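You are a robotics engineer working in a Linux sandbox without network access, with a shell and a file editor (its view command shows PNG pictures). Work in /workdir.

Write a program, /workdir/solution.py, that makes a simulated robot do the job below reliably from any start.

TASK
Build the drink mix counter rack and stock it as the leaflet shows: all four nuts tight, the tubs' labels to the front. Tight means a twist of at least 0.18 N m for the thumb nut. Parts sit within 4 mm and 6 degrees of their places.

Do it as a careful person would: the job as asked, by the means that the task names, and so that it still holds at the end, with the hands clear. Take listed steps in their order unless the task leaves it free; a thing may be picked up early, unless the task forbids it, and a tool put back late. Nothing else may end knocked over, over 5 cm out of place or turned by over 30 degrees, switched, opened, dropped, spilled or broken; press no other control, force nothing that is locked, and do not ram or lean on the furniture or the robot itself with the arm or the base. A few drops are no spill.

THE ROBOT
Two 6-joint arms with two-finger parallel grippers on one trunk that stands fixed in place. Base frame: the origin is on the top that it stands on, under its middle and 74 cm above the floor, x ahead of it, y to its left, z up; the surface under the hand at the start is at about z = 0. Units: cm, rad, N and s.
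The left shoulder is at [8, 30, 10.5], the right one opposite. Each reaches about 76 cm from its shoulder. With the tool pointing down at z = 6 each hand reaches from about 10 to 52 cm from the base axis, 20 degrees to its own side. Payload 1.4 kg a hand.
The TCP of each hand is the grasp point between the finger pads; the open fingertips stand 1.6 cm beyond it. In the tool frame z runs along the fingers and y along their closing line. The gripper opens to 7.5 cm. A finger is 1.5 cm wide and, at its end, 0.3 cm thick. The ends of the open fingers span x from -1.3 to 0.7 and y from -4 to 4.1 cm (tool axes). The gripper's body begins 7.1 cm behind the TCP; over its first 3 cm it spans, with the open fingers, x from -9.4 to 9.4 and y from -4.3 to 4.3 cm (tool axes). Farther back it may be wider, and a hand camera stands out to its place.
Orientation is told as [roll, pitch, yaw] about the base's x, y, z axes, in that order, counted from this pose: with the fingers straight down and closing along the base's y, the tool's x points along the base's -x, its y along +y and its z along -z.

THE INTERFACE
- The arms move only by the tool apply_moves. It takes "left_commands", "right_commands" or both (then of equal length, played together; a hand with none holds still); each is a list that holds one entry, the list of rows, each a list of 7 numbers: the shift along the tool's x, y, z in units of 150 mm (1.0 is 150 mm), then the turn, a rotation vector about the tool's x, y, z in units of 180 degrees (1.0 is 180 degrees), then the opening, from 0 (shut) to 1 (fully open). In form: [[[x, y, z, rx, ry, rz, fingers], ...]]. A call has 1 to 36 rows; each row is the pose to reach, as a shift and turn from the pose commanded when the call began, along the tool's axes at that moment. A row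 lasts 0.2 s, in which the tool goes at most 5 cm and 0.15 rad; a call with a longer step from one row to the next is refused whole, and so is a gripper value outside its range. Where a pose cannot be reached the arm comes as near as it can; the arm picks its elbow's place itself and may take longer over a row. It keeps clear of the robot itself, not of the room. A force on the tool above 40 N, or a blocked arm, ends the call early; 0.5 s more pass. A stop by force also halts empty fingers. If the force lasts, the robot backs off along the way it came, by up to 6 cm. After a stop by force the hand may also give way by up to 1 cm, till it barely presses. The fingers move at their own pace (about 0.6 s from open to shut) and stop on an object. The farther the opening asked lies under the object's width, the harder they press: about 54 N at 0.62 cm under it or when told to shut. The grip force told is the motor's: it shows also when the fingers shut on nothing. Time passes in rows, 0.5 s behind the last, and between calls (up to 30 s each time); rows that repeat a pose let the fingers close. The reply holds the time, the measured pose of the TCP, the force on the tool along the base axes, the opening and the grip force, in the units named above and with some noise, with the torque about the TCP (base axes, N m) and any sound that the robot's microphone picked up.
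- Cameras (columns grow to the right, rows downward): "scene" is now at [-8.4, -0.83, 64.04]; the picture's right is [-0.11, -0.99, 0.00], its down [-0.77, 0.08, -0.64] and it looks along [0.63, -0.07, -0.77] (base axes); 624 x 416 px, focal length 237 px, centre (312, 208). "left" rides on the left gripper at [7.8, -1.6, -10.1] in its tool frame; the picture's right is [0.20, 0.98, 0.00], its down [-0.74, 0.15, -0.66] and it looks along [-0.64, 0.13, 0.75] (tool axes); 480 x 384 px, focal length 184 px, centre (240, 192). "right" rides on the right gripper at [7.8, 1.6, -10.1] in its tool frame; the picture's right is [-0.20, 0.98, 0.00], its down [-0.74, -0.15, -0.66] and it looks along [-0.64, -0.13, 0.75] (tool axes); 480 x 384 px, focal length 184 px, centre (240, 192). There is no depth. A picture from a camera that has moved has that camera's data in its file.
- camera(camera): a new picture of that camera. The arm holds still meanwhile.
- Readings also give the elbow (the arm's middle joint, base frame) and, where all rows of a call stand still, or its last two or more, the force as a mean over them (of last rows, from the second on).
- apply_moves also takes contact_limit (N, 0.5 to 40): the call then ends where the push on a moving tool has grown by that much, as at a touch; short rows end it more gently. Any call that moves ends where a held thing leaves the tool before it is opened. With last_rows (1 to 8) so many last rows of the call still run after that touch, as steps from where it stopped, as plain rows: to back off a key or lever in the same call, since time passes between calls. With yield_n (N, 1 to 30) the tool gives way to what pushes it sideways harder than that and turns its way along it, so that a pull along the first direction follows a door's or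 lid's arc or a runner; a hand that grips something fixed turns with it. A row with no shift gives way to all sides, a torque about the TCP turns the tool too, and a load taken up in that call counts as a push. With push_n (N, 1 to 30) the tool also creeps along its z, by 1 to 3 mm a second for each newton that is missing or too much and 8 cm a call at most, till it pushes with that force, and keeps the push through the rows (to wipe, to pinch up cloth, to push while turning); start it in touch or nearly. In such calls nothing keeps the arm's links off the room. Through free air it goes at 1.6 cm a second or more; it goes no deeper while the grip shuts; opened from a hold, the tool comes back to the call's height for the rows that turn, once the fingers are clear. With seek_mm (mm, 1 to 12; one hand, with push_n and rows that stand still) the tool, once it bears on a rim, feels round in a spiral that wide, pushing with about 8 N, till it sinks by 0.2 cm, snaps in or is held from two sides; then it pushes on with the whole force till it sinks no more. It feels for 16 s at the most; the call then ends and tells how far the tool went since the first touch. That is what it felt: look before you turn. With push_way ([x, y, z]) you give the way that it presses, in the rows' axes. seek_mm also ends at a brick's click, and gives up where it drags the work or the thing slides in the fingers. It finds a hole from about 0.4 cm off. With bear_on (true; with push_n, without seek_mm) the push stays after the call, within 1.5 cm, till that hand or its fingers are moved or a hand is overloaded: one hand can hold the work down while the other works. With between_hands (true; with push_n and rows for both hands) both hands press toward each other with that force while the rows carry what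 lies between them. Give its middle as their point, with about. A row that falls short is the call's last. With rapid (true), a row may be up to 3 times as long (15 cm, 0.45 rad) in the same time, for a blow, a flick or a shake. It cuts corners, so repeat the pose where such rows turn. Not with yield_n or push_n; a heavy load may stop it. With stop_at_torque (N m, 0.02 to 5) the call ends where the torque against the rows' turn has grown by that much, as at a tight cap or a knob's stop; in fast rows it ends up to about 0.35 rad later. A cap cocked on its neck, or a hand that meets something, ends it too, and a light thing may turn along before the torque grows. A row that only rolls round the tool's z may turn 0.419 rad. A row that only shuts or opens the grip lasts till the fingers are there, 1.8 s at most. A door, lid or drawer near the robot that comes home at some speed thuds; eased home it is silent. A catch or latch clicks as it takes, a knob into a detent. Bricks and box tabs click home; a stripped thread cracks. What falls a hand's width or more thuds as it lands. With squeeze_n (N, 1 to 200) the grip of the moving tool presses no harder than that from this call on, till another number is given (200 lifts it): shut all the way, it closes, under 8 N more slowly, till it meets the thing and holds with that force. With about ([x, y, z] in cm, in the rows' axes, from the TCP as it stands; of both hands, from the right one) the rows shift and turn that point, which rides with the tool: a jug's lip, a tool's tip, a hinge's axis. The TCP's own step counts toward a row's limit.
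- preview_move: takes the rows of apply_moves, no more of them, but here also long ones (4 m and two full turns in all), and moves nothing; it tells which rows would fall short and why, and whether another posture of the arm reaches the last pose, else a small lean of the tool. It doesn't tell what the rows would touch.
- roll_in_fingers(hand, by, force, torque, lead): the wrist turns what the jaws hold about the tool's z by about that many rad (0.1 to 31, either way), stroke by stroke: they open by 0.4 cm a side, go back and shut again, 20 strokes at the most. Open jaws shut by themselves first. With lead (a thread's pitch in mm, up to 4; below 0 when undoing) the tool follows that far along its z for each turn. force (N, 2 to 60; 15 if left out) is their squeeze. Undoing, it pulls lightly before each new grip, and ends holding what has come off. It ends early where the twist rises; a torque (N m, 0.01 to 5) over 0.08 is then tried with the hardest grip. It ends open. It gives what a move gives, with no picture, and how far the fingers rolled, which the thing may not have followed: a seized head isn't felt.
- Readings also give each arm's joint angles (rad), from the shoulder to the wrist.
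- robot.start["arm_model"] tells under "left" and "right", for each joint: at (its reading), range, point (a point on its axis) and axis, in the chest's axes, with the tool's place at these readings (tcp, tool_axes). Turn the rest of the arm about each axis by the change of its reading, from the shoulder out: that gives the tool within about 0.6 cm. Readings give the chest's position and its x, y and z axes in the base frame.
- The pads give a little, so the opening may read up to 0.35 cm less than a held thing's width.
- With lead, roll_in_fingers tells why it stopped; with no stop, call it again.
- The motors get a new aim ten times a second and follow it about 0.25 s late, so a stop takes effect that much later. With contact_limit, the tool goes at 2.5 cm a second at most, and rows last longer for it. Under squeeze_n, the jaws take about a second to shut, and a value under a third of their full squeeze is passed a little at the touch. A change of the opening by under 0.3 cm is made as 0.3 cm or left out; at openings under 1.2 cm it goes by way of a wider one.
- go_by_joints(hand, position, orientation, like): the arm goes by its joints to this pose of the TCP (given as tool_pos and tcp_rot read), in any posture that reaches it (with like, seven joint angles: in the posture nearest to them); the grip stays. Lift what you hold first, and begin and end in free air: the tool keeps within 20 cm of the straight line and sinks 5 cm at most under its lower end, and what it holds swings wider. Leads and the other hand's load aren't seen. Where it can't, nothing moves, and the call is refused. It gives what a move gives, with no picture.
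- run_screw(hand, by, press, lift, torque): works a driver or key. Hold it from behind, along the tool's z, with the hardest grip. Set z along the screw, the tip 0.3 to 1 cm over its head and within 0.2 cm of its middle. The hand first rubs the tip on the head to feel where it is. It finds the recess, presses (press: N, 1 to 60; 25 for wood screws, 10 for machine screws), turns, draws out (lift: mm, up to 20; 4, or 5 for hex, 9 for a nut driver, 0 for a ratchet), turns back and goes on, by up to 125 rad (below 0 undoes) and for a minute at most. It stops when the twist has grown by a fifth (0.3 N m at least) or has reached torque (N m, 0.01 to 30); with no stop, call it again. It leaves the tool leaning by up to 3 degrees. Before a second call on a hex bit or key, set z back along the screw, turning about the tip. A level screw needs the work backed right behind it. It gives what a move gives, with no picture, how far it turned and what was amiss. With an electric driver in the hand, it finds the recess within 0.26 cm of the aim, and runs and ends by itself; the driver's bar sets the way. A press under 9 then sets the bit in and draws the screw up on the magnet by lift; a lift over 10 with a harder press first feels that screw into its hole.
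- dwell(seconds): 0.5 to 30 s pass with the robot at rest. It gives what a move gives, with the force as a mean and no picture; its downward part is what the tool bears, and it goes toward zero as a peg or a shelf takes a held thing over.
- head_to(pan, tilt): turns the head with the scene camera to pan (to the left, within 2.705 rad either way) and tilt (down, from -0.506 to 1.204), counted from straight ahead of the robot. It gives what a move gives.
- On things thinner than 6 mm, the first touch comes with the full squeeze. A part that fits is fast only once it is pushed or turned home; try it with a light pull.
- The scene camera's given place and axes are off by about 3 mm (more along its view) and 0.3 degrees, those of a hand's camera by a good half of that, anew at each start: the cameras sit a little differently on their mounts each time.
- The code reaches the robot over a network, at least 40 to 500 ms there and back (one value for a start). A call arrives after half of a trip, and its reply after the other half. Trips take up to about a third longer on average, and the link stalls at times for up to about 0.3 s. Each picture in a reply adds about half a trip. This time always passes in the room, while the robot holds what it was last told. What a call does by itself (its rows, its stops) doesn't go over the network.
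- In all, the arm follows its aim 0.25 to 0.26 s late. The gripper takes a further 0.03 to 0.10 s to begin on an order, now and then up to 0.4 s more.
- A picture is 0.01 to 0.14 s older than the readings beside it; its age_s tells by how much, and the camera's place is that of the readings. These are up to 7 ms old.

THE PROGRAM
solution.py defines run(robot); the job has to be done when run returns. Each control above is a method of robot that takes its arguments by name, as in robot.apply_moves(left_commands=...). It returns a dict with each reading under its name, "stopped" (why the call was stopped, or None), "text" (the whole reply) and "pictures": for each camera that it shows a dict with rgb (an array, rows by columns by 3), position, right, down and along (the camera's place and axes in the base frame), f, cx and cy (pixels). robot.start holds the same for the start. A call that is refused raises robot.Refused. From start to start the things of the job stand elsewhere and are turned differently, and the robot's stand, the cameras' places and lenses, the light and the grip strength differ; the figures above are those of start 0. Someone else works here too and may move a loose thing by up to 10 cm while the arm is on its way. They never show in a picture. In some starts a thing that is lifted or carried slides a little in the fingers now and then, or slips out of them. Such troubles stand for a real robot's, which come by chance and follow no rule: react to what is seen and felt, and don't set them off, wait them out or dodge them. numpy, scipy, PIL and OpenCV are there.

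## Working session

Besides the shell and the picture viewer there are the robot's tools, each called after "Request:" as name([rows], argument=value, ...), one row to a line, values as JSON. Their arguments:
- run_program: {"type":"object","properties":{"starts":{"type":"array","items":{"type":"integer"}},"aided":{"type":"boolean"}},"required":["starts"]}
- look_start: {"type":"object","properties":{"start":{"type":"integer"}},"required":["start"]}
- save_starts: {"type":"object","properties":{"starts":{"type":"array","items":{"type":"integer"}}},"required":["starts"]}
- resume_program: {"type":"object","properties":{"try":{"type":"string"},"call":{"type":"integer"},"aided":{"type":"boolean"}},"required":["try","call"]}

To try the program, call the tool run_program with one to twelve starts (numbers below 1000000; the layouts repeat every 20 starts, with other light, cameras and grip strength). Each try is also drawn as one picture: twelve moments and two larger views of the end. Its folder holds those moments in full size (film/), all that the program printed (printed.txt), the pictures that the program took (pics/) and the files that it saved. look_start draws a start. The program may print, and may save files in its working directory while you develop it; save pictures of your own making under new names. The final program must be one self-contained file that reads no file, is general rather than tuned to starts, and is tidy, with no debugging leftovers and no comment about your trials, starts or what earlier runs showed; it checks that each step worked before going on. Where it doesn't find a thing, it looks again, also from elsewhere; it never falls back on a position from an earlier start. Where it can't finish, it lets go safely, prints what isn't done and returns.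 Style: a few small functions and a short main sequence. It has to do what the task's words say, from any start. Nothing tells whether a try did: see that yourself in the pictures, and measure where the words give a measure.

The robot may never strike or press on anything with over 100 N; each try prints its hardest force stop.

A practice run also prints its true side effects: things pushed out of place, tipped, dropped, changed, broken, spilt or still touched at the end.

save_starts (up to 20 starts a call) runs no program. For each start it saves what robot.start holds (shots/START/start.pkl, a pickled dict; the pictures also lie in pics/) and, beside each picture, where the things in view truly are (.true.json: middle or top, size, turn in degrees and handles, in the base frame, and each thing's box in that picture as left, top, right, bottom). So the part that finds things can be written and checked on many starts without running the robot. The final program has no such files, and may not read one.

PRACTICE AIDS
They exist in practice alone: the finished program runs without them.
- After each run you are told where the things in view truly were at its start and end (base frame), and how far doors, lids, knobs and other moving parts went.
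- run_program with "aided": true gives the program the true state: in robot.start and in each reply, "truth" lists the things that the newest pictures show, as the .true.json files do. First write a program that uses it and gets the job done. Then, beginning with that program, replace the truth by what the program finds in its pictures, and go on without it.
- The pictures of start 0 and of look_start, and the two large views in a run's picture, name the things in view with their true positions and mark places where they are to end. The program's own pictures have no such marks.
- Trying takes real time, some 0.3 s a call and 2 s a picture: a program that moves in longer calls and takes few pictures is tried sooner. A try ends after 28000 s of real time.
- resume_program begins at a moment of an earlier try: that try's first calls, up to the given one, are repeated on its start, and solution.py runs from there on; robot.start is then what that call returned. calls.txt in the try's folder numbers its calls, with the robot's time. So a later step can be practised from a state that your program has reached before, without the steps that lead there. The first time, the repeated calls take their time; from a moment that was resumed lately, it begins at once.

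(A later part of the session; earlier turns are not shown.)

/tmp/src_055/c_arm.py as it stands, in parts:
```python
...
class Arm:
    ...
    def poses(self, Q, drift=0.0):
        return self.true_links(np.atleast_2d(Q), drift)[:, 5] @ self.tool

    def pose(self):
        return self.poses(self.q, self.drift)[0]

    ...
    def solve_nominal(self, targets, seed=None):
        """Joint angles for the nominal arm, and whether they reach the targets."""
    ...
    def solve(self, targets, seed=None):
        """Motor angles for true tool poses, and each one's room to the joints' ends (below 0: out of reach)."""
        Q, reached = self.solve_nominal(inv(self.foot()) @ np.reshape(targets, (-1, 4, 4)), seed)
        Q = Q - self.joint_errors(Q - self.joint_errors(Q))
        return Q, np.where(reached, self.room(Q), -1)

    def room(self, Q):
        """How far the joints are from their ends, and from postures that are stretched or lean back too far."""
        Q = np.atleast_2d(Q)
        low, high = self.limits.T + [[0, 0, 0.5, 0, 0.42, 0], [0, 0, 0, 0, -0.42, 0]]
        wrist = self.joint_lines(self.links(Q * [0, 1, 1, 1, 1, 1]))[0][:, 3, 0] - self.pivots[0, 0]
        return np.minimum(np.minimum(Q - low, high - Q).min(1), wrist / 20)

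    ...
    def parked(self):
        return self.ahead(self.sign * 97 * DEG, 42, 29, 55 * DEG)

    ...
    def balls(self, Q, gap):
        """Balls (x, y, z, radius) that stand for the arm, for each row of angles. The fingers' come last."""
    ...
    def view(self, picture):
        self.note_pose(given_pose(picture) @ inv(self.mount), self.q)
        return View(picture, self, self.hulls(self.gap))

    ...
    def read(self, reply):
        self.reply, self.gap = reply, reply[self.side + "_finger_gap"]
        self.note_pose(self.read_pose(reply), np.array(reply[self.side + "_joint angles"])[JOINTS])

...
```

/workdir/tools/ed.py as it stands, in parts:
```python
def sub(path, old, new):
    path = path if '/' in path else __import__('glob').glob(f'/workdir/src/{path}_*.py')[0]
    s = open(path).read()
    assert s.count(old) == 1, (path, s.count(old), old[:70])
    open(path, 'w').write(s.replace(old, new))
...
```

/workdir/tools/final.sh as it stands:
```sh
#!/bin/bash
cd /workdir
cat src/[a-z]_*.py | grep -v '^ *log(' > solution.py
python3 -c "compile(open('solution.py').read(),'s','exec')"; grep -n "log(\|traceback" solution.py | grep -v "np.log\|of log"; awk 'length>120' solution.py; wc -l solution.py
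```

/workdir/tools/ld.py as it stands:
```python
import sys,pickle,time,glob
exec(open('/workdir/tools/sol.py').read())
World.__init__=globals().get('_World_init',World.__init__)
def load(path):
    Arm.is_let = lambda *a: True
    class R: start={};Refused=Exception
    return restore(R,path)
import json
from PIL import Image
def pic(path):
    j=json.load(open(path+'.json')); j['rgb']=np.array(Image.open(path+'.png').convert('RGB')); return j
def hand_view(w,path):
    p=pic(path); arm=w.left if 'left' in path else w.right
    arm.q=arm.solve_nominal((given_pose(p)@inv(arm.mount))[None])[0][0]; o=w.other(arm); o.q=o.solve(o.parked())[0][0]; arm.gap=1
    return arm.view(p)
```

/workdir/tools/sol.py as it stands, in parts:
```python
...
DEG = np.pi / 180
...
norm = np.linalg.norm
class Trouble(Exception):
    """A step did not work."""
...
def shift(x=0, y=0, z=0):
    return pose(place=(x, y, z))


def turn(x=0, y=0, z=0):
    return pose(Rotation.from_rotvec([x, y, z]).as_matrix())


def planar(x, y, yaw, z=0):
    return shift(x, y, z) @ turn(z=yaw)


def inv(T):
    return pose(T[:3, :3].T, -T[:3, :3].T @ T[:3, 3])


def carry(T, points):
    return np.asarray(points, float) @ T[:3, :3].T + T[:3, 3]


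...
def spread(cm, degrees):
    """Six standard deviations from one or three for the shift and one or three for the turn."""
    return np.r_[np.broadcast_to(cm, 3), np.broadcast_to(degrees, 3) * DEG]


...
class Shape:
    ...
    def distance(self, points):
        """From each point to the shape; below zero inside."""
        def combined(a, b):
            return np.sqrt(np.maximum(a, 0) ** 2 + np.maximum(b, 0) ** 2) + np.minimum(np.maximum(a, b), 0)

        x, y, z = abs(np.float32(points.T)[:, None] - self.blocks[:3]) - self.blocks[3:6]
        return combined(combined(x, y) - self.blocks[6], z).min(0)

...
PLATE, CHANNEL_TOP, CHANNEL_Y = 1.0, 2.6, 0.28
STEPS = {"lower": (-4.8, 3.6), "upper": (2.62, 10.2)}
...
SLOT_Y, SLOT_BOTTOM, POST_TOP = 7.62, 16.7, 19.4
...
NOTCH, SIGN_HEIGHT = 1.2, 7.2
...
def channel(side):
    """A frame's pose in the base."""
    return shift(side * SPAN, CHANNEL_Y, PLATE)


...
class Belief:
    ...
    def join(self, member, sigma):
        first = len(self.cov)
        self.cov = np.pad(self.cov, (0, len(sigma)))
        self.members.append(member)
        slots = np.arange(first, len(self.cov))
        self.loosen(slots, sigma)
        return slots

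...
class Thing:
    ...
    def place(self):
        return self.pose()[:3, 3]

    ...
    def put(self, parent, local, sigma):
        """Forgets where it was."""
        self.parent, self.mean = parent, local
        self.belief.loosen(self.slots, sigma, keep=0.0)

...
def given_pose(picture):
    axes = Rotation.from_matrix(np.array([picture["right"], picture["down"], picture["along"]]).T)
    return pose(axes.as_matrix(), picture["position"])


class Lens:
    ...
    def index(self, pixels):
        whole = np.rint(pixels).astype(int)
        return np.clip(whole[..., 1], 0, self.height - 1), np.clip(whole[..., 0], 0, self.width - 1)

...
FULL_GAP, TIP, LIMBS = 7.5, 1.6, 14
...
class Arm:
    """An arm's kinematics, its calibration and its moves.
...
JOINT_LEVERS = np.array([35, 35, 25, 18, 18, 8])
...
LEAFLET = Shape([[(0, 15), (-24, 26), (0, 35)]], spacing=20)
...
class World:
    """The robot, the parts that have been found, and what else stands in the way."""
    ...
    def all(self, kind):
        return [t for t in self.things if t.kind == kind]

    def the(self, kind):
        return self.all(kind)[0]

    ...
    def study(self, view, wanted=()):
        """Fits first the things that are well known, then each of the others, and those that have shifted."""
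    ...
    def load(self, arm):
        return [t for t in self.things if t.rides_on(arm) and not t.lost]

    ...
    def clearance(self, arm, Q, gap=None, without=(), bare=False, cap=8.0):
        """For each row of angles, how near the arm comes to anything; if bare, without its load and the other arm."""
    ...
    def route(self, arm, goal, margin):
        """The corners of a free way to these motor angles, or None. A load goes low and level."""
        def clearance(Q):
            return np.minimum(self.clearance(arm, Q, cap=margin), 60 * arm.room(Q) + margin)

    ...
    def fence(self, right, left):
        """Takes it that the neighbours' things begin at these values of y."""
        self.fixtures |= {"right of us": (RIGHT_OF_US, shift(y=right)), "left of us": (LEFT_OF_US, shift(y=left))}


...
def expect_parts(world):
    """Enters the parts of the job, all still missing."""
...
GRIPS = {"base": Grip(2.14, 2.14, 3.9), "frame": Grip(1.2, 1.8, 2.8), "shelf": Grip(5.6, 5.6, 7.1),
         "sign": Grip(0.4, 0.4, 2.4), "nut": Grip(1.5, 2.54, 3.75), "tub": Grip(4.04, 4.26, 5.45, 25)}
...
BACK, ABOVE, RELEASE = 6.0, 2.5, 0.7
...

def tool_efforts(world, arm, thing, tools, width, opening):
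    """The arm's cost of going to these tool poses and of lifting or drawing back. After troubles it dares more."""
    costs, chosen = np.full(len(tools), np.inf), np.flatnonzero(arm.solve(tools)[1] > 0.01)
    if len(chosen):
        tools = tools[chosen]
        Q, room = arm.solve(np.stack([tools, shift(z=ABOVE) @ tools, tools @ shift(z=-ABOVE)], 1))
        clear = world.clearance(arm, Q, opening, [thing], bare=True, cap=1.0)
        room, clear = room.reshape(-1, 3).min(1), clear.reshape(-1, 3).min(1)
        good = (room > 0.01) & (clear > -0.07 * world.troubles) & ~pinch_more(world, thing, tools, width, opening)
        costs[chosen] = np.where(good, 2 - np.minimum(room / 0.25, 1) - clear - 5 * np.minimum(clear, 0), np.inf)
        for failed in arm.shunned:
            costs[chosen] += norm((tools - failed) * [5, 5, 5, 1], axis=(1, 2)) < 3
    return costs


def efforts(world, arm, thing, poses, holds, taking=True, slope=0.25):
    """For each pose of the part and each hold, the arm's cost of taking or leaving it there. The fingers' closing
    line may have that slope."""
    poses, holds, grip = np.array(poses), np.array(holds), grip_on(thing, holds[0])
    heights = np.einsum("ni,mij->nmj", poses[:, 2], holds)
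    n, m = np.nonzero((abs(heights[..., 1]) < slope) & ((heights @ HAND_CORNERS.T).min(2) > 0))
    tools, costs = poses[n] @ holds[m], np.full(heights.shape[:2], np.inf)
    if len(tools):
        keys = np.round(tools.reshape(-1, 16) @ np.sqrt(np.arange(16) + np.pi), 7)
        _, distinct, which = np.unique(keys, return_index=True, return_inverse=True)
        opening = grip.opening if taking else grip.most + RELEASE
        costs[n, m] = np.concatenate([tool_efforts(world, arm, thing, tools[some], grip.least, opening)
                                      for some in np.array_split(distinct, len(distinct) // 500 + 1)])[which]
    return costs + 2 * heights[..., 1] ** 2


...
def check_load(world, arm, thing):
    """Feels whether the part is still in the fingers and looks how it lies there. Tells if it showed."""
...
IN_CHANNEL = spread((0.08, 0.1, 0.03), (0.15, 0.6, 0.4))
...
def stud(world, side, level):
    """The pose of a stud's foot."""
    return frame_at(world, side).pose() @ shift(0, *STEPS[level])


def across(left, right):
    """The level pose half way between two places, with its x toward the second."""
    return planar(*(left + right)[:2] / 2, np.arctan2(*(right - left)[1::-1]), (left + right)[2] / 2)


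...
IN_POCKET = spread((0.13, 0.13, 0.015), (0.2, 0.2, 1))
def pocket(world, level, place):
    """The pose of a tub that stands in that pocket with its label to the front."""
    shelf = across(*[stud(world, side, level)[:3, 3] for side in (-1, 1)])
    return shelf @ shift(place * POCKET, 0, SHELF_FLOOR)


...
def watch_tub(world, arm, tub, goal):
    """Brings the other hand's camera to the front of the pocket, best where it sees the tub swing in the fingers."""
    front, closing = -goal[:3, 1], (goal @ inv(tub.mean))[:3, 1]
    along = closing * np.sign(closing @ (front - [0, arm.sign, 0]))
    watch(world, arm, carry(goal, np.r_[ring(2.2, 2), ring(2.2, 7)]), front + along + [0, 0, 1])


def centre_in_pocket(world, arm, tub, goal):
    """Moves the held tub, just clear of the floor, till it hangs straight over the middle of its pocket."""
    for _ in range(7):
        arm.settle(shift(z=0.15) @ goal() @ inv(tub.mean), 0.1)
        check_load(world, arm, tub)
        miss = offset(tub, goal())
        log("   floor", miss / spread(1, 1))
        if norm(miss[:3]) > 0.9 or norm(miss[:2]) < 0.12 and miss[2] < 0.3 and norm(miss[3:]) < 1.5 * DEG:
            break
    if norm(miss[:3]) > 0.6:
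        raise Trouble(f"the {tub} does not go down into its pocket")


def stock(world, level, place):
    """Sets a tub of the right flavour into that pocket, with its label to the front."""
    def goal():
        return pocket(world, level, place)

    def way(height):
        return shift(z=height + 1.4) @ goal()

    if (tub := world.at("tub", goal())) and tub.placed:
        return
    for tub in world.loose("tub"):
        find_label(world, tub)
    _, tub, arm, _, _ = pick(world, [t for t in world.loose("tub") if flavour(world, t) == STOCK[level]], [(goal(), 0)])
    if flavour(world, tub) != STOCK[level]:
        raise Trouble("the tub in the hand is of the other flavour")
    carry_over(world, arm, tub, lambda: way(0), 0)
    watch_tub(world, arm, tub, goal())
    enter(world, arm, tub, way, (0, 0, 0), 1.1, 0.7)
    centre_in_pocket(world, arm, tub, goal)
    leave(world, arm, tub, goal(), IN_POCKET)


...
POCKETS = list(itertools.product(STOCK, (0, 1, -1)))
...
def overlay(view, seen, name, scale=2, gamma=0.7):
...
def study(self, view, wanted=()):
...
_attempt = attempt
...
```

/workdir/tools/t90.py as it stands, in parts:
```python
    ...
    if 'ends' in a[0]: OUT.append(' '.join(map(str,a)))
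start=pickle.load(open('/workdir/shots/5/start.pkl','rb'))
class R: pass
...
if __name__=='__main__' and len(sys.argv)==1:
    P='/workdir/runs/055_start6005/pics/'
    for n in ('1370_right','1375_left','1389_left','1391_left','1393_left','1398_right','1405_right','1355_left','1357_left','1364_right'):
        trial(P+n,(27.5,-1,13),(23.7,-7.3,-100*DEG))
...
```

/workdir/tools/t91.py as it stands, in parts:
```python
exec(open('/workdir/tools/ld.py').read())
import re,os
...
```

```bash
cd /workdir && export OMP_NUM_THREADS=1 OPENBLAS_NUM_THREADS=1; (timeout 40 python -u tools/dry2.py 5 v 2>&1 | grep -v ^checkpoint | cut -c1-200 | head -40 > /tmp/d5.txt & FLIP=4 timeout 280 python tools/dry2.py 12 v 2>&1 | grep -v ^checkpoint | cut -c1-200 | sed -n '/stock upper -1/,/stock lower 0/p' | head -70; wait); cat /tmp/d5.txt; python - <<'EOF'
import json,glob
t=json.load(open(glob.glob('/workdir/shots/5/pics/*scene*.true.json')[0]))
t=t if isinstance(t,list) else t.get('things',t)
for e in t: print(e['name'],e['centre'],e['yaw'])
EOF
```

```text
43 stock upper -1
46    plan inf staging inf None
46    plan inf None
46 make_room tub@[ 47.  -11.1   6.2]
46 look_at tub@[ 47.  -11.1   6.2]
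47 move_on_table tub@[ 47.  -11.1   6.2]
A trouble in stock: neither hand can take the tub to its place.
47 TROUBLE stock neither hand can take the tub to its place 
47 recover
47 stock upper -1
49    plan inf staging inf None
49    plan inf None
49 make_room tub@[ 47.  -11.1   6.2]
49 look_at tub@[ 47.  -11.1   6.2]
50 move_on_table tub@[ 47.1 -18.8   0. ] right
50 close_in right tub@[ 47.1 -18.8   0. ]
50 carry_over right tub@[ 47.1 -18.8   2.5]
50 let_go right tub@[ 40.  -27.9  -0.1]
A trouble in stock: neither hand can take the tub to its place.
50 TROUBLE stock neither hand can take the tub to its place 
50 recover
50 stock upper -1
53    plan inf staging inf None
53    plan inf None
53 make_room tub@[ 47.  -11.1   6.2]
53 look_at tub@[ 47.  -11.1   6.2]
54 move_on_table tub@[ 50.  -26.4   0. ] right
54 close_in right tub@[ 50.  -26.4   0. ]
54 carry_over right tub@[ 50.  -26.4   2.5]
54 let_go right tub@[ 42.  -37.9  -0.1]
A trouble in stock: neither hand can take the tub to its place.
54 TROUBLE stock neither hand can take the tub to its place 
54 recover
54 stock upper -1
57    plan inf staging inf None
57    plan inf None
57 make_room tub@[ 47.  -11.1   6.2]
57 look_at tub@[ 47.  -11.1   6.2]
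59 move_on_table tub@[ 47.  -11.1   6.2] right
59 close_in right tub@[ 47.  -11.1   6.2]
59 carry_over right tub@[ 47.  -11.1   8.7]
60 let_go right tub@[ 42.   -13.9    1.94]
A trouble in stock: neither hand can take the tub to its place.
60 TROUBLE stock neither hand can take the tub to its place 
60 recover
60 stock upper -1
64    plan inf staging 4.24 ('right', array([ 30. , -21.9,   0. ]), 0)
64 move_on_table tub@[ 42.   -13.9    1.94] right
64 close_in right tub@[ 42.   -13.9    1.94]
64 carry_over right tub@[ 42.   -13.9    4.44]
64 let_go right tub@[ 30.  -21.9  -0.1]
64    plan 1.69 ('left', 50)
64 close_in left tub@[ 30.01 -21.9   -0.  ]
65 carry_over left tub@[ 30.01 -21.9    2.5 ] 0
68 enter left tub@[23.53  5.14 15.5 ]
68    hover [-0.    0.    0.35] [-0.   -0.    0.35 -0.   -0.    0.  ]
68    down  [-0.  -0.  -1.1] [ 0.  -0.  -1.1  0.  -0.   0. ]
68    floor [-0.   -0.    0.15 -0.   -0.    0.  ]
68 let_go left tub@[23.53  5.14 11.75] base@[20.83 -0.32  0.  ]
68    end   [0. 0. 0. 0. 0. 0.] True 0
   12 ['upper', -1] TROUBLE stock neither hand can take the tub to its place 
68 stock lower 0
0 choose_site
1    plan site [  21.   -6. -100.] 70 14.0 1.1 0 True
1   -> [21.   -6.   -1.75]
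1 move_on_table shelf@[ 26.4 -32.5   0. ] right
1 close_in right shelf@[ 26.4 -32.5   0. ]
1 carry_over right shelf@[ 26.4 -32.5   2.5]
1 let_go right shelf@[ 28.  -32.7  -0.1]
3    asked 1.23
3 move_on_table nut@[ 8.9 -0.6  0. ] left
4 close_in left nut@[ 8.9 -0.6  0. ]
4 carry_over left nut@[ 8.9 -0.6  2.5]
5 let_go left nut@[28.  29.3 -0.1]
6    asked -0.23
6    asked -0.03
6    asked -0.42
6    asked 0.29
6    asked 0.25
6    asked 0.06
6    asked -0.06
6    asked -0.23
6    asked -0.03
6    asked -0.42
6    asked 0.29
6    asked 0.25
6    asked 0.06
6    asked -0.06
7    asked -0.23
7    asked -0.03
7    asked -0.42
7    asked 0.29
7    asked 0.25
7    asked 0.06
7    asked -0.06
8    asked -0.23
8    asked -0.03
8    asked -0.42
8    asked 0.06
8    asked 0.29
8    asked 0.25
8    asked -0.06
counter rack base [26.1, -13.4, 1.3] 97.0
side frame [36.5, 14.3, 10.7] -85.0
side frame [36.9, 9.1, 10.7] -85.0
header sign [36.1, 19.4, 4.6] 5.0
small shelf [26.4, -32.5, 0.9] 1.0
orange drink mix tub [43.7, -1.8, 3.1] -79.0
orange drink mix tub [42.7, -24.3, 3.1] -23.0
orange drink mix tub [44.7, -31.4, 3.1] -101.0
small shelf [22.6, -41.7, 0.9] 6.0
lemon drink mix tub [41.8, -9.1, 3.1] -132.0
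lemon drink mix tub [45.1, -16.6, 3.1] -89.0
lemon drink mix tub [50.6, -40.8, 3.1] -65.0
thumb nut [15.6, 22.3, 0.8] -78.0
thumb nut [11.1, 10.6, 0.8] -70.0
thumb nut [7.0, 4.9, 0.8] -92.0
thumb nut [8.9, -0.6, 0.8] -66.0
```

```bash
cd /workdir && cat > tools/t92.py <<'EOF'
exec(open('/workdir/tools/ld.py').read())
import os; os.chdir('/tmp')
def log(*a): pass
World.study=_study
start=pickle.load(open('/workdir/shots/5/start.pkl','rb'))
class R: pass
R.start=start
w=World(R); expect_parts(w)
for a in w.arms:
    a.mean[:3]=[1.4,.35*a.sign,-.3]; a.mean[12:18]=np.array([0,0,0,2,0,0])*DEG
b=w.the('base'); b.put(None,planar(23.7,-7.3,-100*DEG),spread(.05,.2)); b.missing=False
for f,s in zip(w.all('frame'),(1,-1)): f.put(b,channel(s),IN_CHANNEL); f.missing=False; f.placed=True
for sh,l in zip(w.all('shelf'),STEPS):
    T=across(*[stud(w,s,l)[:3,3] for s in (-1,1)]); sh.put(b,inv(b.pose())@T,spread(.05,.2)); sh.missing=False
for t,(l,p) in zip(w.all('tub'),POCKETS):
    t.put(b,inv(b.pose())@pocket(w,l,p),IN_POCKET); t.missing=False; t.placed=True
sg=w.the('sign'); sg.put(b,shift(0, CHANNEL_Y + SLOT_Y, PLATE + SLOT_BOTTOM - NOTCH),spread(.1,.3))
w.fixtures['leaflet']=LEAFLET,shift(52,-10)@turn(y=22*DEG); w.fence(-49,41)
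P='/workdir/runs/055_start6005/pics/'
ims=[]
for n in ('1285_right','1364_right','1302_right','1307_right','1347_right','1351_right','1351_right'):
    v=hand_view(w,P+n); w.right.gap=4.96; v=w.right.view(pic(P+n)); seen=w.study(v); print(n,[(str(t),round(s.quality,2)) for t,s in seen.items()])
ims.append(overlay(v,seen,'/tmp/s2.png',2))
r,l=w.right,w.left
l.q=l.solve_nominal((given_pose(pic(P+'1350_left'))@inv(l.mount))[None])[0][0]; l.gap=5
tub=w.all('tub')[2]; print(tub.place(),r.pose().round(2),r.q.round(2),r.room(r.q),w.clearance(r,r.q))
goal=r.solve(r.parked())[0][0]
for seed in range(10):
    RANDOM=np.random.default_rng(seed)
    way=w.route(r,goal,3)
    if way is None: print('none'); continue
    Q=np.concatenate([np.linspace(a,c,int(norm((c-a)*JOINT_LEVERS)/.5)+2) for a,c in zip(way,way[1:])])
    B=r.balls(Q,r.gap); F=B.reshape(-1,4); G=(tub.shape.distance(carry(inv(tub.pose()),F[:,:3]))-F[:,3]).reshape(len(Q),-1); g=G.min(1)
    T=r.poses(Q); d=np.r_[0,np.cumsum(norm(np.diff(T[:,:3,3],axis=0),axis=1))]
    print(len(way),'gap at 0,1,2,4,6,9,12 cm',np.interp([0,1,2,4,6,9,12],d,g).round(1),'ball',G[0].argmin(),G.shape[1],'corners',[x[:3,3].round(1).tolist() for x in r.poses(way[1:3])])
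EOF
OMP_NUM_THREADS=1 timeout 200 python tools/t92.py; grep -n "FINGER_BALLS =\|BODY_BALLS =" -A5 src/c_arm.py
```

```text
1285_right [('base', np.float64(0.69)), ('shelf', np.float64(0.67)), ('shelf', np.float64(0.83)), ('tub', np.float64(0.72)), ('tub', np.float64(0.73)), ('tub', np.float64(0.87)), ('tub', np.float64(0.79)), ('tub', np.float64(0.69)), ('tub', np.float64(0.08)), ('frame', np.float64(0.83)), ('frame', np.float64(0.8)), ('sign', np.float64(0.8))]
1364_right [('base', np.float64(0.61)), ('shelf', np.float64(0.75)), ('shelf', np.float64(0.65)), ('tub', np.float64(0.77)), ('tub', np.float64(0.76)), ('tub', np.float64(0.17)), ('tub', np.float64(0.68)), ('tub', np.float64(0.62)), ('tub', np.float64(0.6)), ('frame', np.float64(0.61)), ('frame', np.float64(0.75)), ('sign', np.float64(0.55))]
1302_right [('base', np.float64(0.76)), ('shelf', np.float64(0.75)), ('shelf', np.float64(0.76)), ('tub', np.float64(0.7)), ('tub', np.float64(0.71)), ('tub', np.float64(0.57)), ('tub', np.float64(0.67)), ('tub', np.float64(0.83)), ('tub', np.float64(0.28)), ('frame', np.float64(0.76)), ('frame', np.float64(0.3)), ('sign', np.float64(0.0))]
1307_right [('base', np.float64(0.89)), ('shelf', np.float64(0.87)), ('shelf', np.float64(0.72)), ('tub', np.float64(0.83)), ('tub', np.float64(0.75)), ('tub', np.float64(0.91)), ('tub', np.float64(0.25)), ('frame', np.float64(0.36)), ('frame', np.float64(0.07))]
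1347_right [('base', np.float64(0.11)), ('shelf', np.float64(0.9)), ('shelf', np.float64(0.2)), ('tub', np.float64(0.14)), ('tub', np.float64(0.14)), ('tub', np.float64(0.75)), ('tub', np.float64(0.85)), ('frame', np.float64(0.2)), ('frame', np.float64(0.2))]
1351_right [('base', np.float64(0.32)), ('shelf', np.float64(0.73)), ('shelf', np.float64(0.68)), ('tub', np.float64(0.72)), ('tub', np.float64(0.76)), ('tub', np.float64(0.69)), ('tub', np.float64(0.84)), ('tub', np.float64(0.74)), ('frame', np.float64(0.67)), ('frame', np.float64(0.12)), ('sign', np.float64(0.06))]
1351_right [('base', np.float64(0.37)), ('shelf', np.float64(0.67)), ('shelf', np.float64(0.72)), ('tub', np.float64(0.72)), ('tub', np.float64(0.69)), ('tub', np.float64(0.75)), ('tub', np.float64(0.84)), ('tub', np.float64(0.74)), ('frame', np.float64(0.73)), ('frame', np.float64(0.08)), ('sign', np.float64(0.07))]
[27.62 -2.55 11.6 ] [[-0.66 -0.74  0.09 22.17]
 [-0.75  0.66 -0.06 -1.81]
 [-0.02 -0.11 -0.99 13.81]
 [ 0.    0.    0.    1.  ]] [1.11 0.35 1.34 1.39 1.66 0.28] [0.15] [-1.05]
3 gap at 0,1,2,4,6,9,12 cm [-1.  -0.9 -0.5 -0.1  0.7  3.5  6.4] ball 69 81 corners [[22.2, -1.8, 28.8], [0.9, -71.7, 29.0]]
3 gap at 0,1,2,4,6,9,12 cm [-1.  -0.9 -0.5 -0.1  0.7  3.5  6.4] ball 69 81 corners [[22.2, -1.8, 28.8], [0.9, -71.7, 29.0]]
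3 gap at 0,1,2,4,6,9,12 cm [-1.  -0.9 -0.5 -0.1  0.7  3.5  6.4] ball 69 81 corners [[22.2, -1.8, 28.8], [0.9, -71.7, 29.0]]
3 gap at 0,1,2,4,6,9,12 cm [-1.  -0.9 -0.5 -0.1  0.7  3.5  6.4] ball 69 81 corners [[22.2, -1.8, 28.8], [0.9, -71.7, 29.0]]
3 gap at 0,1,2,4,6,9,12 cm [-1.  -0.9 -0.5 -0.1  0.7  3.5  6.4] ball 69 81 corners [[22.2, -1.8, 28.8], [0.9, -71.7, 29.0]]
3 gap at 0,1,2,4,6,9,12 cm [-1.  -0.9 -0.5 -0.1  0.7  3.5  6.4] ball 69 81 corners [[22.2, -1.8, 28.8], [0.9, -71.7, 29.0]]
3 gap at 0,1,2,4,6,9,12 cm [-1.  -0.9 -0.5 -0.1  0.7  3.5  6.4] ball 69 81 corners [[22.2, -1.8, 28.8], [0.9, -71.7, 29.0]]
3 gap at 0,1,2,4,6,9,12 cm [-1.  -0.9 -0.5 -0.1  0.7  3.5  6.4] ball 69 81 corners [[22.2, -1.8, 28.8], [0.9, -71.7, 29.0]]
3 gap at 0,1,2,4,6,9,12 cm [-1.  -0.9 -0.5 -0.1  0.7  3.5  6.4] ball 69 81 corners [[22.2, -1.8, 28.8], [0.9, -71.7, 29.0]]
3 gap at 0,1,2,4,6,9,12 cm [-1.  -0.9 -0.5 -0.1  0.7  3.5  6.4] ball 69 81 corners [[22.2, -1.8, 28.8], [0.9, -71.7, 29.0]]
13:FINGER_BALLS = np.array([(x, 0.7 * r - 0.05, z, r) for z, ends, count, r in (
14-    (1.27, (-0.3, 0.3), 2, 0.33), (0.45, (-1, 0.3), 3, 0.42), (-0.6, (-1.8, 0.2), 3, 0.55), (-1.8, (-2.7, 0), 3, 0.7),
15-    (-3.3, (-4, -0.2), 3, 0.95), (-5.1, (-6.2, -0.5), 4, 1.2), (-6.6, (-9.2, -0.6), 5, 1.3))
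16-    for x in np.linspace(*ends, count)])
17:BODY_BALLS = np.array([(x, y, -8.6, 1.7) for x in (-8.6, -6, -3.4, -0.8) for y in (-2.7, 0, 2.7)]
18-                      + [(-4.4, 0, z, 3.1) for z in (-11, -14, -17)] + [(-8.7, 0, -10.8, 1.8)]
19-                      + [(x, 0, -11.7, 1.3) for x in (0, 2, 4, 6)])
20-ELBOW = [4, 5, 6]
21-OUTLINE = np.r_[2:LIMBS + len(BODY_BALLS) + 1, [-k - n for k in (1, 1 + len(FINGER_BALLS)) for n in (0, 4, 10, 16, 21)]]
22-TRUNK = Shape([[(4.5, 7.5), (y - 9.6, y + 9.6), (0, 4.2)] for y in (-30, 30)],
```

View /tmp/s2.png

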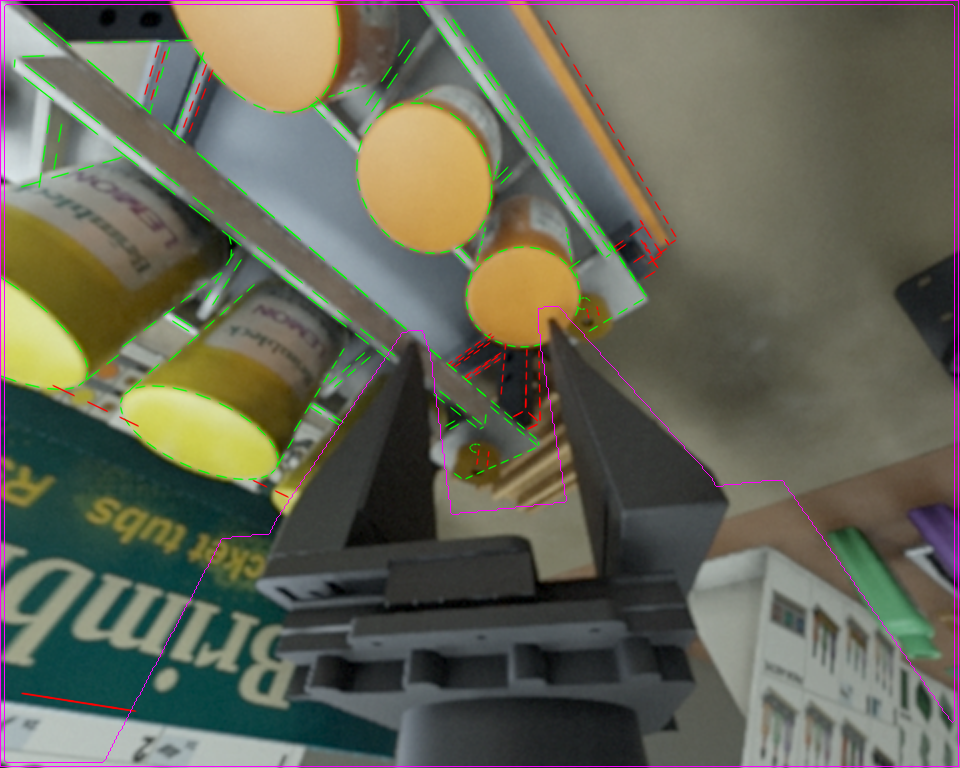

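```bash
cd /workdir && python - <<'EOF'
s=open('tools/t92.py').read()
s=s[:s.index('goal=r.solve')]
s+='''
v=hand_view(w,P+'1347_right'); r.gap=4.2; v=r.view(pic(P+'1347_right')); w.study(v)
T=r.pose(); t5=w.all('tub')[5]; G=pocket(w,'lower',-1); print((inv(G)@T).round(2))
for a in range(-45,46,10):
    Q,room=r.solve(G@turn(z=a*DEG)@inv(G)@np.array([T,shift(z=2.5)@T])); print(a,room.round(2),w.clearance(r,Q,4.96,[t5],bare=True).round(2),w.clearance(r,Q,4.2,[t5],bare=True).round(2))
'''
open('tools/t93.py','w').write(s)
EOF
cat > tools/t94.py <<'EOF'
exec(open('/workdir/tools/ld.py').read())
import re,os
os.chdir('/tmp')
def log(*a): pass
World.study=_study
for run in sys.argv[1:]:
    d=f'/workdir/runs/{run}/'; L=open(d+'dev.txt').read()
    files=sorted((int(os.path.basename(f).split('_')[0]),f[:-4]) for f in glob.glob(d+'pics/*t.png'))
    cams=[int(l.split()[0]) for l in open(d+'calls.txt') if l.split()[-1]=='camera']
    allp=sorted((int(os.path.basename(f).split('_')[0]),f[:-4]) for f in glob.glob(d+'pics/*.png')); allp=[p for p in allp if p[0]>0][-len(cams):]
    out=[]
    for m in re.finditer(r'\[(\d+) \d+s\] let_go (\w+) tub@\[([^\]]*)\] base',L):
        c,side,place=int(m.group(1)),m.group(2),np.array(m.group(3).split(),float)
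        f=[p[1] for k,p in zip(cams,allp) if k<=c+ (cams[-1]-int(re.findall(r'\[(\d+) \d+s\]\s+o\d+',L)[-1])) and side in p[1]][-1]
        w=load(d+'state_check_rack.pkl')
        for t in w.things: t.lid_clue=np.inf
        v=hand_view(w,f); a=getattr(w,side); a.gap=4.2; w.study(a.view(pic(f)))
        tub=min(w.all('tub'),key=lambda t:norm(t.place()-place))
        Q=a.solve([a.pose(),shift(z=2.5)@a.pose()])[0]
        out.append(f"{'U' if place[2]>9 else 'L'}{side[0]} {w.clearance(a,Q,4.96,[tub],bare=True).min():.1f}"+('' if abs(a.pose()[2,3]-place[2]-5.7)<1 else '?'))
    print(run[-4:],*out,sep=' | ',flush=True)
EOF
export OMP_NUM_THREADS=1; (timeout 200 python tools/t93.py | tail -15;  timeout 250 python tools/t94.py 051_start500{0,1,2,3,4,5}) > /tmp/a.txt 2>&1 & timeout 250 python tools/t94.py 051_start50{06,07,08,09,10,11}; wait; cat /tmp/a.txt
```

```text
5006
5007
5008
5009
5010
5011
 [ 0.    0.    0.    1.  ]] [1.11 0.35 1.34 1.39 1.66 0.28] [0.15] [-1.05]
[[ 0.86 -0.51  0.   -0.06]
 [-0.51 -0.86  0.02  0.3 ]
 [-0.01 -0.02 -1.    5.48]
 [ 0.    0.    0.    1.  ]]
-45 [0.31 0.21] [-1.88 -0.84] [-1.94 -0.84]
-35 [0.3 0.2] [-2.04 -0.84] [-2.04 -0.84]
-25 [0.3 0.2] [-2.03 -0.85] [-1.97 -0.85]
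-15 [0.3 0.2] [-1.56 -0.85] [-1.18 -0.73]
-5 [0.29 0.19] [-0.65 -0.49] [-0.28 -0.14]
5 [0.29 0.19] [-0.08  0.2 ] [0.06 0.56]
15 [0.3 0.2] [0.19 0.62] [0.47 0.99]
25 [0.3 0.2] [0.64 0.82] [1.02 1.19]
35 [0.3 0.2] [0.88 1.02] [1.24 1.38]
45 [0.31 0.21] [1.12 1.38] [1.46 1.69]
5000
5001
5002
5003
5004
5005
```

```bash
cd /workdir && sed -n '566,622p' runs/051_start5003/dev.txt | cut -c1-200; ls runs/051_start5003/pics/*.png | wc -l; grep -c camera runs/051_start5003/calls.txt; grep -c "^\[[0-9]* [0-9]*s\]   o[0-9]" runs/051_start5003/dev.txt
```

```text
[813 1617s] STEP stock upper 0
[813 1617s]    plan 0.4 ('right', 40)
[815 1627s] close_in right lemon tub@[ 48.6  -15.16  -0.02]
[819 1637s]   o199 right d0.04,0.12 fit 315/315 tub:52:0.92 
[821 1639s]   o200 right d0.03,0.10 fit 288/288 tub:52:0.85 
[828 1648s]   o201 right d0.06,0.14 fit 242/242 tub:34:0.94 
[828 1648s] carry_over right lemon tub@[ 48.29 -15.37   2.14] 0
[832 1665s]   o202 right d0.06,0.16 fit 800/800 tub:34:0.71 
[834 1676s] enter right lemon tub@[23.35 -3.13 15.54]
[836 1677s]   o203 left d0.07,0.22 fit 489/489 tub:37:0.62 
[837 1677s]   o204 right d0.05,0.11 fit 787/787 tub:33:0.94 
[840 1681s]    hover [0.12 0.01 0.38] [-0.01  0.12  0.38  0.26  0.19 -0.12]
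[842 1683s]   o205 left d0.01,0.00 fit 487/487 tub:27:0.70 
[843 1683s]   o206 right d0.04,0.10 fit 771/771 tub:26:0.92 
[843 1683s]    down  [ 0.05 -0.13 -1.08] [ 0.12  0.05 -1.08  0.09 -0.29  0.94]
[847 1687s]   o207 left d0.01,0.00 fit 474/485 tub:26:0.73 
[848 1687s]   o208 right d0.04,0.09 fit 762/762 tub:24:0.83 
[848 1687s]    floor [ 0.14  0.02  0.13 -0.12 -0.36  0.11]
[852 1691s]   o209 left d0.00,0.01 fit 483/483 tub:22:0.95 
[853 1691s]   o210 right d0.03,0.04 fit 760/760 tub:24:0.88 
[853 1691s]    floor [-0.2  -0.05  0.23 -0.34  0.33  0.08]
[855 1693s]   o211 left d0.00,0.01 fit 482/482 tub:24:0.88 
[856 1693s]   o212 right d0.02,0.04 fit 762/762 tub:24:0.96 
[856 1693s]    floor [-0.01  0.05  0.22  0.16 -0.02  0.42]
[856 1693s] let_go right lemon tub@[23.28 -3.01 11.9 ] base@[20.29 -3.    0.03]
[859 1698s]   o213 left d0.00,0.00 fit 510/510 tub:37:0.73 
[860 1698s]   o214 right d0.03,0.09 fit 884/884 tub:43:0.93 
[860 1698s]    end   [ 0.12  0.06 -0.    0.07 -0.07 -0.57] True 1
[860 1698s] STEP stock upper 1
[860 1698s]    plan 0.44 ('right', 40)
[862 1710s] close_in right lemon tub@[ 51.42 -22.27  -0.05]
[865 1717s]   o215 right d0.04,0.08 fit 451/510 base:59:0.31 tub:48:0.81 
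[867 1719s]   o216 right d0.05,0.10 fit 392/439 base:47:0.34 tub:52:0.63 
[871 1725s]   o217 right d0.04,0.09 fit 320/353 tub:32:0.84 
[871 1725s] carry_over right lemon tub@[ 50.93 -22.05   1.64] 0
[873 1732s]   o218 right d0.03,0.09 fit 762/762 tub:32:0.88 
[875 1746s] enter right lemon tub@[23.43 -8.42 15.32]
[877 1747s]   o219 left d0.09,0.24 fit 287/287 tub:25:0.84 
[878 1747s]   o220 right d0.01,0.10 fit 747/747 tub:32:0.66 
[881 1751s]    hover [ 0.05 -0.06  0.11] [ 0.06  0.05  0.11 -0.4  -0.34 -0.32]
[883 1753s]   o221 left d0.01,0.01 fit 224/244  
[884 1753s]   o222 right d0.01,0.06 fit 723/723 tub:31:0.87 
[884 1753s]    down  [ 0.12  0.02 -0.88] [-0.02  0.12 -0.88  0.55  0.54 -0.01]
[888 1757s]   o223 left d0.01,0.01 fit 224/244  
[889 1757s]   o224 right d0.01,0.08 fit 736/736 tub:27:0.89 
[889 1757s]    floor [-0.16  0.04  0.15 -0.01  0.01  0.46]
[893 1761s]   o225 left d0.01,0.02 fit 245/245  
[894 1761s]   o226 right d0.02,0.07 fit 724/724 tub:29:0.93 
[894 1761s]    floor [-0.01  0.14  0.29  0.37 -0.03 -0.32]
[898 1765s]   o227 left d0.01,0.02 fit 245/245  
[899 1765s]   o228 right d0.01,0.05 fit 734/734 tub:26:0.96 
[899 1765s]    floor [ 0.02  0.01  0.25  0.31  0.06 -0.89]
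[899 1765s] let_go right lemon tub@[23.21 -8.38 11.93] base@[20.3  -3.    0.03]
[902 1769s]   o229 left d0.01,0.02 fit 256/276 tub:14:0.86 
[903 1769s]   o230 right d0.02,0.03 fit 877/877 tub:42:0.86 
[903 1769s]    end   [ 0.23  0.06 -0.    0.08 -0.1  -2.08] True 1
[903 1769s] STEP stock upper -1
315
312
311
```

```bash
cd /workdir && python - <<'EOF'
s=open('tools/t94.py').read()
s=s.replace("let_go (\\w+) tub@","let_go (\\w+) \\w+ tub@")
a=s.index("        f=[p[1]"); b=s.index("        w=load")
s=s[:a]+"""        n=int(re.findall(r' o(\\d+) '+side,L[:m.start()])[-1]); N=int(re.findall(r' o(\\d+) ',L)[-1])
        f=allp[n-N-1][1]
        if side not in f: out.append('x'); continue
"""+s[b:]
open('tools/t94.py','w').write(s)
EOF
export OMP_NUM_THREADS=1; (timeout 250 python tools/t94.py 051_start500{0,1,2,3,4,5}) > /tmp/a.txt 2>&1 & timeout 250 python tools/t94.py 051_start50{06,07,08,09,10,11}; wait; cat /tmp/a.txt
```

```text
5006 | Ul 0.5 | Ur 1.0 | Ur 1.0 | Ur 0.9 | Ur 0.5 | Ll 0.1 | Lr 1.1 | Lr 1.1 | Ll 0.6
5007 | x | x | x | x | Ll 1.0 | Lr 0.2
5008 | Ul -0.1 | Ur 1.0 | Ul 0.7 | Lr 0.4 | Lr 0.8 | Lr 1.0 | Lr 0.5
5009 | Ur 0.3 | Ur -0.2 | Ul 1.0 | Ll 0.8 | Lr 0.4 | Lr 0.9 | Ll 0.5 | Ul 0.8 | Ur 0.9 | Ul 1.4
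5010 | Ul 0.3 | Ur 0.4 | Ul 0.7 | Ll -0.0 | Lr 0.5 | Ll 0.8
5011 | Ur 0.5 | Ur 0.7 | Ul 0.9 | Ll 0.3 | Lr 1.0 | Lr 0.6
5000 | Ur 0.3 | Ur 0.8 | Ur 0.1 | Ul 1.3 | Ll 0.4 | Lr 1.0 | Lr 0.5
5001 | Ur -0.3 | Ur 1.1 | Ul 1.0 | Ll 0.8 | Lr 1.1 | Ll 1.1 | Lr 1.1 | Lr 1.0
5002 | Ur 0.5 | Ur 1.0 | Ur 0.8 | Lr -0.1 | Lr 0.0 | Lr 1.2 | Lr 0.8
5003 | Ur -0.1 | Ur 0.8 | Ur 0.2 | Ll -0.4 | Lr 0.5 | Lr 0.2 | Lr 1.0
5004 | Ur 0.6 | Ur 1.1 | Ul 0.7 | Lr 1.0 | Ll 0.9 | Lr 0.7
5005 | Ur -0.1 | Ul 0.8 | Ur 0.9 | Lr 1.1 | Lr 0.8 | Lr 0.2
```

```bash
cd /workdir && cat > /tmp/e2.py <<'EOF'
exec(open('tools/ed.py').read())
sub('f', '''        costs[chosen] = np.where(good, 2 - np.minimum(room / 0.25, 1) - clear - 5 * np.minimum(clear, 0), np.inf)''',
'''        tight = np.maximum(0, 0.5 * (thing.kind == "tub") - clear)
        costs[chosen] = np.where(good, 2 - np.minimum(room / 0.25, 1) - clear + 5 * tight, np.inf)''')
sub('j', '''def centre_in_pocket(''', '''def check_room(world, arm, tub, goal):
    """Makes sure that the fingers, as they truly hold the tub, can open at its pocket and leave the others standing."""
    check_load(world, arm, tub)
    Q = arm.solve([shift(z=up) @ goal @ inv(tub.mean) for up in (0, ABOVE)])[0]
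    room = world.clearance(arm, Q, GRIPS["tub"].most + RELEASE, [tub], bare=True).min()
    log("   plan room", round(room, 2))
    if room < -0.1 - 0.07 * world.troubles:
        raise Trouble("the fingers have no room at the pocket")


def centre_in_pocket(''')
sub('j', '''    watch_tub(world, arm, tub, goal())
''', '''    watch_tub(world, arm, tub, goal())
    check_room(world, arm, tub, goal())
''')
EOF
python /tmp/e2.py && cat src/[a-z]_*.py dev/dev.py dev/x10.py > tools/sol.py && cat > tools/dry3.py <<'EOF'
"""Dry run of the stocking alone, from saved worlds, with the label's turn misjudged a little till the tub is held."""
exec(open('/workdir/tools/ld.py').read())
import os; os.chdir('/tmp')
EV=[]
def log(*a): EV.append(' '.join(map(str,a)))
def follow(self,path,free=True,**o): self.q=np.array(path[-1])
Arm.follow=follow
def grip(self,gap,force=200): self.opening=min(gap,FULL_GAP); self.gap=self.opening or 4.2
Arm.grip=grip
holds_it=lambda a,t:True
search=lambda *a,**k:True
shows=lambda *a:True
label_doubt=lambda t:0
World.view=lambda s,a:None; World.study=lambda *a:{}
if os.environ.get('OLD'):
    src=open('/tmp/src_055/f_handle.py').read(); exec(src[src.index('def tool_efforts'):src.index('def efforts')])
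for run in sys.argv[1:]:
    w=load(f'/workdir/runs/051_start{run}/state_fit_sign.pkl'); out=[]
    for a in w.arms: a.lead=np.zeros(6)
    for t in w.all('tub'): t.lid_clue=np.inf; t.hues=[0.1 if t.flavour=='lemon' else .45] if hasattr(t,'flavour') else t.hues
    for l,p in POCKETS:
        EV.clear(); r=_attempt(w,stock,l,p)
        out.append(''.join('m' if e.startswith('move_on') else '!' if e.startswith('TROUBLE') else e.split()[-1] if 'plan room' in e else '' for e in EV)+('FAIL' if r else ''))
    print(run,*out,sep=' | ',flush=True)
EOF
export OMP_NUM_THREADS=1 OPENBLAS_NUM_THREADS=1; (OLD=1 timeout 240 python tools/dry3.py 5000 5001 5002 5003 5004 5005 5008 5009 5010) > /tmp/a.txt 2>&1 & timeout 240 python tools/dry3.py 5000 5001 5002 5003 5004 5005 5008 5009 5010; wait; echo OLD; cat /tmp/a.txt
```

```text
5000 | 1.09 | 1.3 | m0.83 | 1.29 | 1.16 | !0.42
5001 | 1.43 | 1.28 | m1.3 | 1.47 | m0.9 | m!0.94
5002 | 1.1 | 0.83 | m0.85 | 0.71 | m0.7 | m0.94
5003 | 2.06 | 0.9 | m0.9 | 1.05 | 1.3 | 0.26
5004 | 1.02 | 1.24 | 0.79 | 0.7 | 0.69 | 1.3
5005 | 1.52 | 0.7 | m0.91 | 1.03 | 0.67 | m0.96
5008 | 1.08 | 0.85 | m1.23 | 1.23 | 0.65 | 0.52
5009 | 1.14 | 0.22 | m0.9 | 0.94 | 1.3 | 0.65
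5010 | 1.14 | 0.26 | m0.89 | 2.0 | 0.8 | 0.48
OLD
5000 | 1.09 | 1.3 | 0.16 | 1.29 | 1.16 | 0.42
5001 | 1.43 | 1.28 | m1.3 | 1.47 | 0.05 | m0.94
5002 | 1.1 | 0.83 | m0.85 | 0.71 | 0.05 | m0.94
5003 | 2.06 | 0.9 | m0.9 | 1.05 | 1.3 | 0.05
5004 | 1.02 | 1.24 | 0.79 | 0.7 | 0.69 | 1.3
5005 | 1.52 | 0.7 | m0.91 | 1.03 | 0.67 | 0.07
5008 | 1.08 | 0.85 | m1.23 | 1.23 | 0.65 | 0.32
5009 | 1.14 | 0.22 | m0.9 | 0.94 | 1.3 | 0.65
5010 | 1.14 | 0.01 | m0.89 | 2.0 | 0.8 | 0.48
```

```bash
cd /workdir && export OMP_NUM_THREADS=1 OPENBLAS_NUM_THREADS=1; sed -i 's/^        out.append(/        if any("TROUBLE" in e for e in EV): print("\\n".join(e[:230] for e in EV[:14]))\n        out.append(/' tools/dry3.py; (timeout 240 python tools/dry3.py 5000 5001) > /tmp/a.txt 2>&1 & timeout 240 python tools/dry3.py 5006 5007 5011; wait; cat /tmp/a.txt
```

```text
5006 | 1.13 | 0.9 | 0.25 | 0.94 | 0.7 | 0.59
5007 | 2.1 | m1.3 | m0.89 | 1.84 | 0.87 | m0.95
5011 | 1.21 | 0.93 | 0.94 | 1.09 | 0.86 | 0.43
stock lower -1
   plan 1.46 ('right', 10)
close_in right tub@[ 50.02 -28.81  -0.03]
carry_over right tub@[ 50.02 -28.81   2.47] 0
TROUBLE no viewpoint
   plan room 0.42
enter right tub@[15.97  8.33  8.99]
   hover [-0.    0.    0.35] [-0.   -0.    0.35  0.    0.   -0.  ]
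   down  [-0.   0.  -1.1] [-0.  -0.  -1.1  0.   0.  -0. ]
   floor [-0.   -0.    0.15  0.    0.   -0.  ]
let_go right tub@[15.94  8.35  5.21] base@[20.46  3.01  0.06]
   end   [ 0.  0. -0.  0. -0. -0.] True 0
5000 | 1.09 | 1.3 | m0.83 | 1.29 | 1.16 | !0.42
stock lower -1
   plan inf staging 1.47 ('right', array([ 42.  , -27.47,   0.  ]), 0)
move_on_table tub@[ 50.94 -27.84  -0.01] right
close_in right tub@[ 50.94 -27.84  -0.01]
carry_over right tub@[ 50.94 -27.84   2.49]
let_go right tub@[ 42.   -27.47  -0.1 ]
   plan 0.25 ('right', 10)
close_in right tub@[ 42.   -27.47  -0.  ]
carry_over right tub@[ 42.   -27.47   2.5 ] 0
TROUBLE no viewpoint
   plan room 0.94
enter right tub@[14.16  7.26  8.98]
   hover [0.   0.   0.35] [-0.    0.    0.35  0.    0.   -0.  ]
   down  [-0.  -0.  -1.1] [ 0.  -0.  -1.1  0.   0.  -0. ]
5001 | 1.43 | 1.28 | m1.3 | 1.47 | m0.9 | m!0.94
```

```bash
cd /workdir && cp solution.py /tmp/solution_055.py && tools/final.sh && diff /tmp/solution_055.py solution.py; rm -rf /tmp/src_056; cp -r src /tmp/src_056; python - <<'EOF'
import ast,builtins
src=open('/workdir/solution.py').read(); ns={}; exec(compile(src,'s','exec'),ns)
t=ast.parse(src); local={n.id for n in ast.walk(t) if isinstance(n,ast.Name) and isinstance(n.ctx,ast.Store)}|{n.arg for n in ast.walk(t) if isinstance(n,ast.arg)}|{n.name for n in ast.walk(t) if isinstance(n,(ast.FunctionDef,ast.ExceptHandler))}
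print('undefined:',{n.id for n in ast.walk(t) if isinstance(n,ast.Name)}-local-set(ns)-set(dir(builtins)))
EOF
ls runs | grep -o "start[0-9]*" | sort -u | grep "start7\|start60"
```

```text
2823 solution.py
315c315
<         self.clues, self.hues, self.seat, self.ruled_out = 0.0, [], None, []
---
>         self.clues, self.lid_clue, self.hues, self.seat, self.ruled_out = 0.0, np.inf, [], None, []
1097a1098
>                 read_ends(self, view, thing)
1481a1483,1484
>             thing.lid_clue = 0.0 if anyhow else thing.lid_clue
>             read_ends(world, view, thing)
1526,1527c1529,1530
< def read_label(world, view, tub):
<     """Adds to the tub's clues how badly each of its turns explains the picture, and turns it to the best."""
---
> def read_wall(world, view, tub, wall, least_facing):
>     """How much each of these points of the tub's wall counts in the picture, and how white it shows."""
1529c1532
<     points, outward = carry(T, WALL), (WALL * [1, 1, 0] / 2.1) @ T[:3, :3].T
---
>     points, outward = carry(T, wall), (wall * [1, 1, 0] / 2.1) @ T[:3, :3].T
1533c1536
<     shown = (facing > 0.2) & view.free[view.index(pixels)]
---
>     shown = (facing > least_facing) & view.free[view.index(pixels)]
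1535c1538
<         return
---
>         return np.zeros((2, *shown.shape))
1539c1542,1559
<     against = shown * facing * np.minimum(1, 22 / distance) ** 3 * (1 - 2 * white)
---
>     return shown * facing * np.minimum(1, 22 / distance) ** 3, white
> 
> 
> def read_ends(world, view, tub):
>     """Turns a fallen tub end for end if its label shows next to what has been taken for its lid."""
>     weights, white = read_wall(world, view, tub, np.r_[WALL[1:5], WALL[1:5] * [1, 1, -1] + [0, 0, TUB_HEIGHT]], 0.45)
>     tub.lid_clue += (np.minimum(weights[:4], weights[4:]) * (white[:4] - white[4:])).mean(0).sum()
>     if tub.lid_clue < -10:
>         tub.mean, tub.lid_clue, tub.clues = tub.mean @ shift(z=TUB_HEIGHT) @ turn(y=np.pi), -tub.lid_clue, 0.0
>         tub.loosen(spread(0.15, 1))
> 
> 
> def read_label(world, view, tub):
>     """Adds to the tub's clues how badly each of its turns explains the picture, and turns it to the best."""
>     weights, white = read_wall(world, view, tub, WALL, 0.2)
>     if not weights.any():
>         return
>     against = weights * (1 - 2 * white)
1819c1839,1840
<         costs[chosen] = np.where(good, 2 - np.minimum(room / 0.25, 1) - clear - 5 * np.minimum(clear, 0), np.inf)
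---
>         tight = np.maximum(0, 0.5 * (thing.kind == "tub") - clear)
>         costs[chosen] = np.where(good, 2 - np.minimum(room / 0.25, 1) - clear + 5 * tight, np.inf)
2631a2653,2661
> def check_room(world, arm, tub, goal):
>     """Makes sure that the fingers, as they truly hold the tub, can open at its pocket and leave the others standing."""
>     check_load(world, arm, tub)
>     Q = arm.solve([shift(z=up) @ goal @ inv(tub.mean) for up in (0, ABOVE)])[0]
>     room = world.clearance(arm, Q, GRIPS["tub"].most + RELEASE, [tub], bare=True).min()
>     if room < -0.1 - 0.07 * world.troubles:
>         raise Trouble("the fingers have no room at the pocket")
> 
> 
2660a2691
>     check_room(world, arm, tub, goal())
undefined: set()
start60
start6000
start6001
start6004
start6005
start6006
start6007
start6008
start6009
start6010
start6011
start6012
start6017
```

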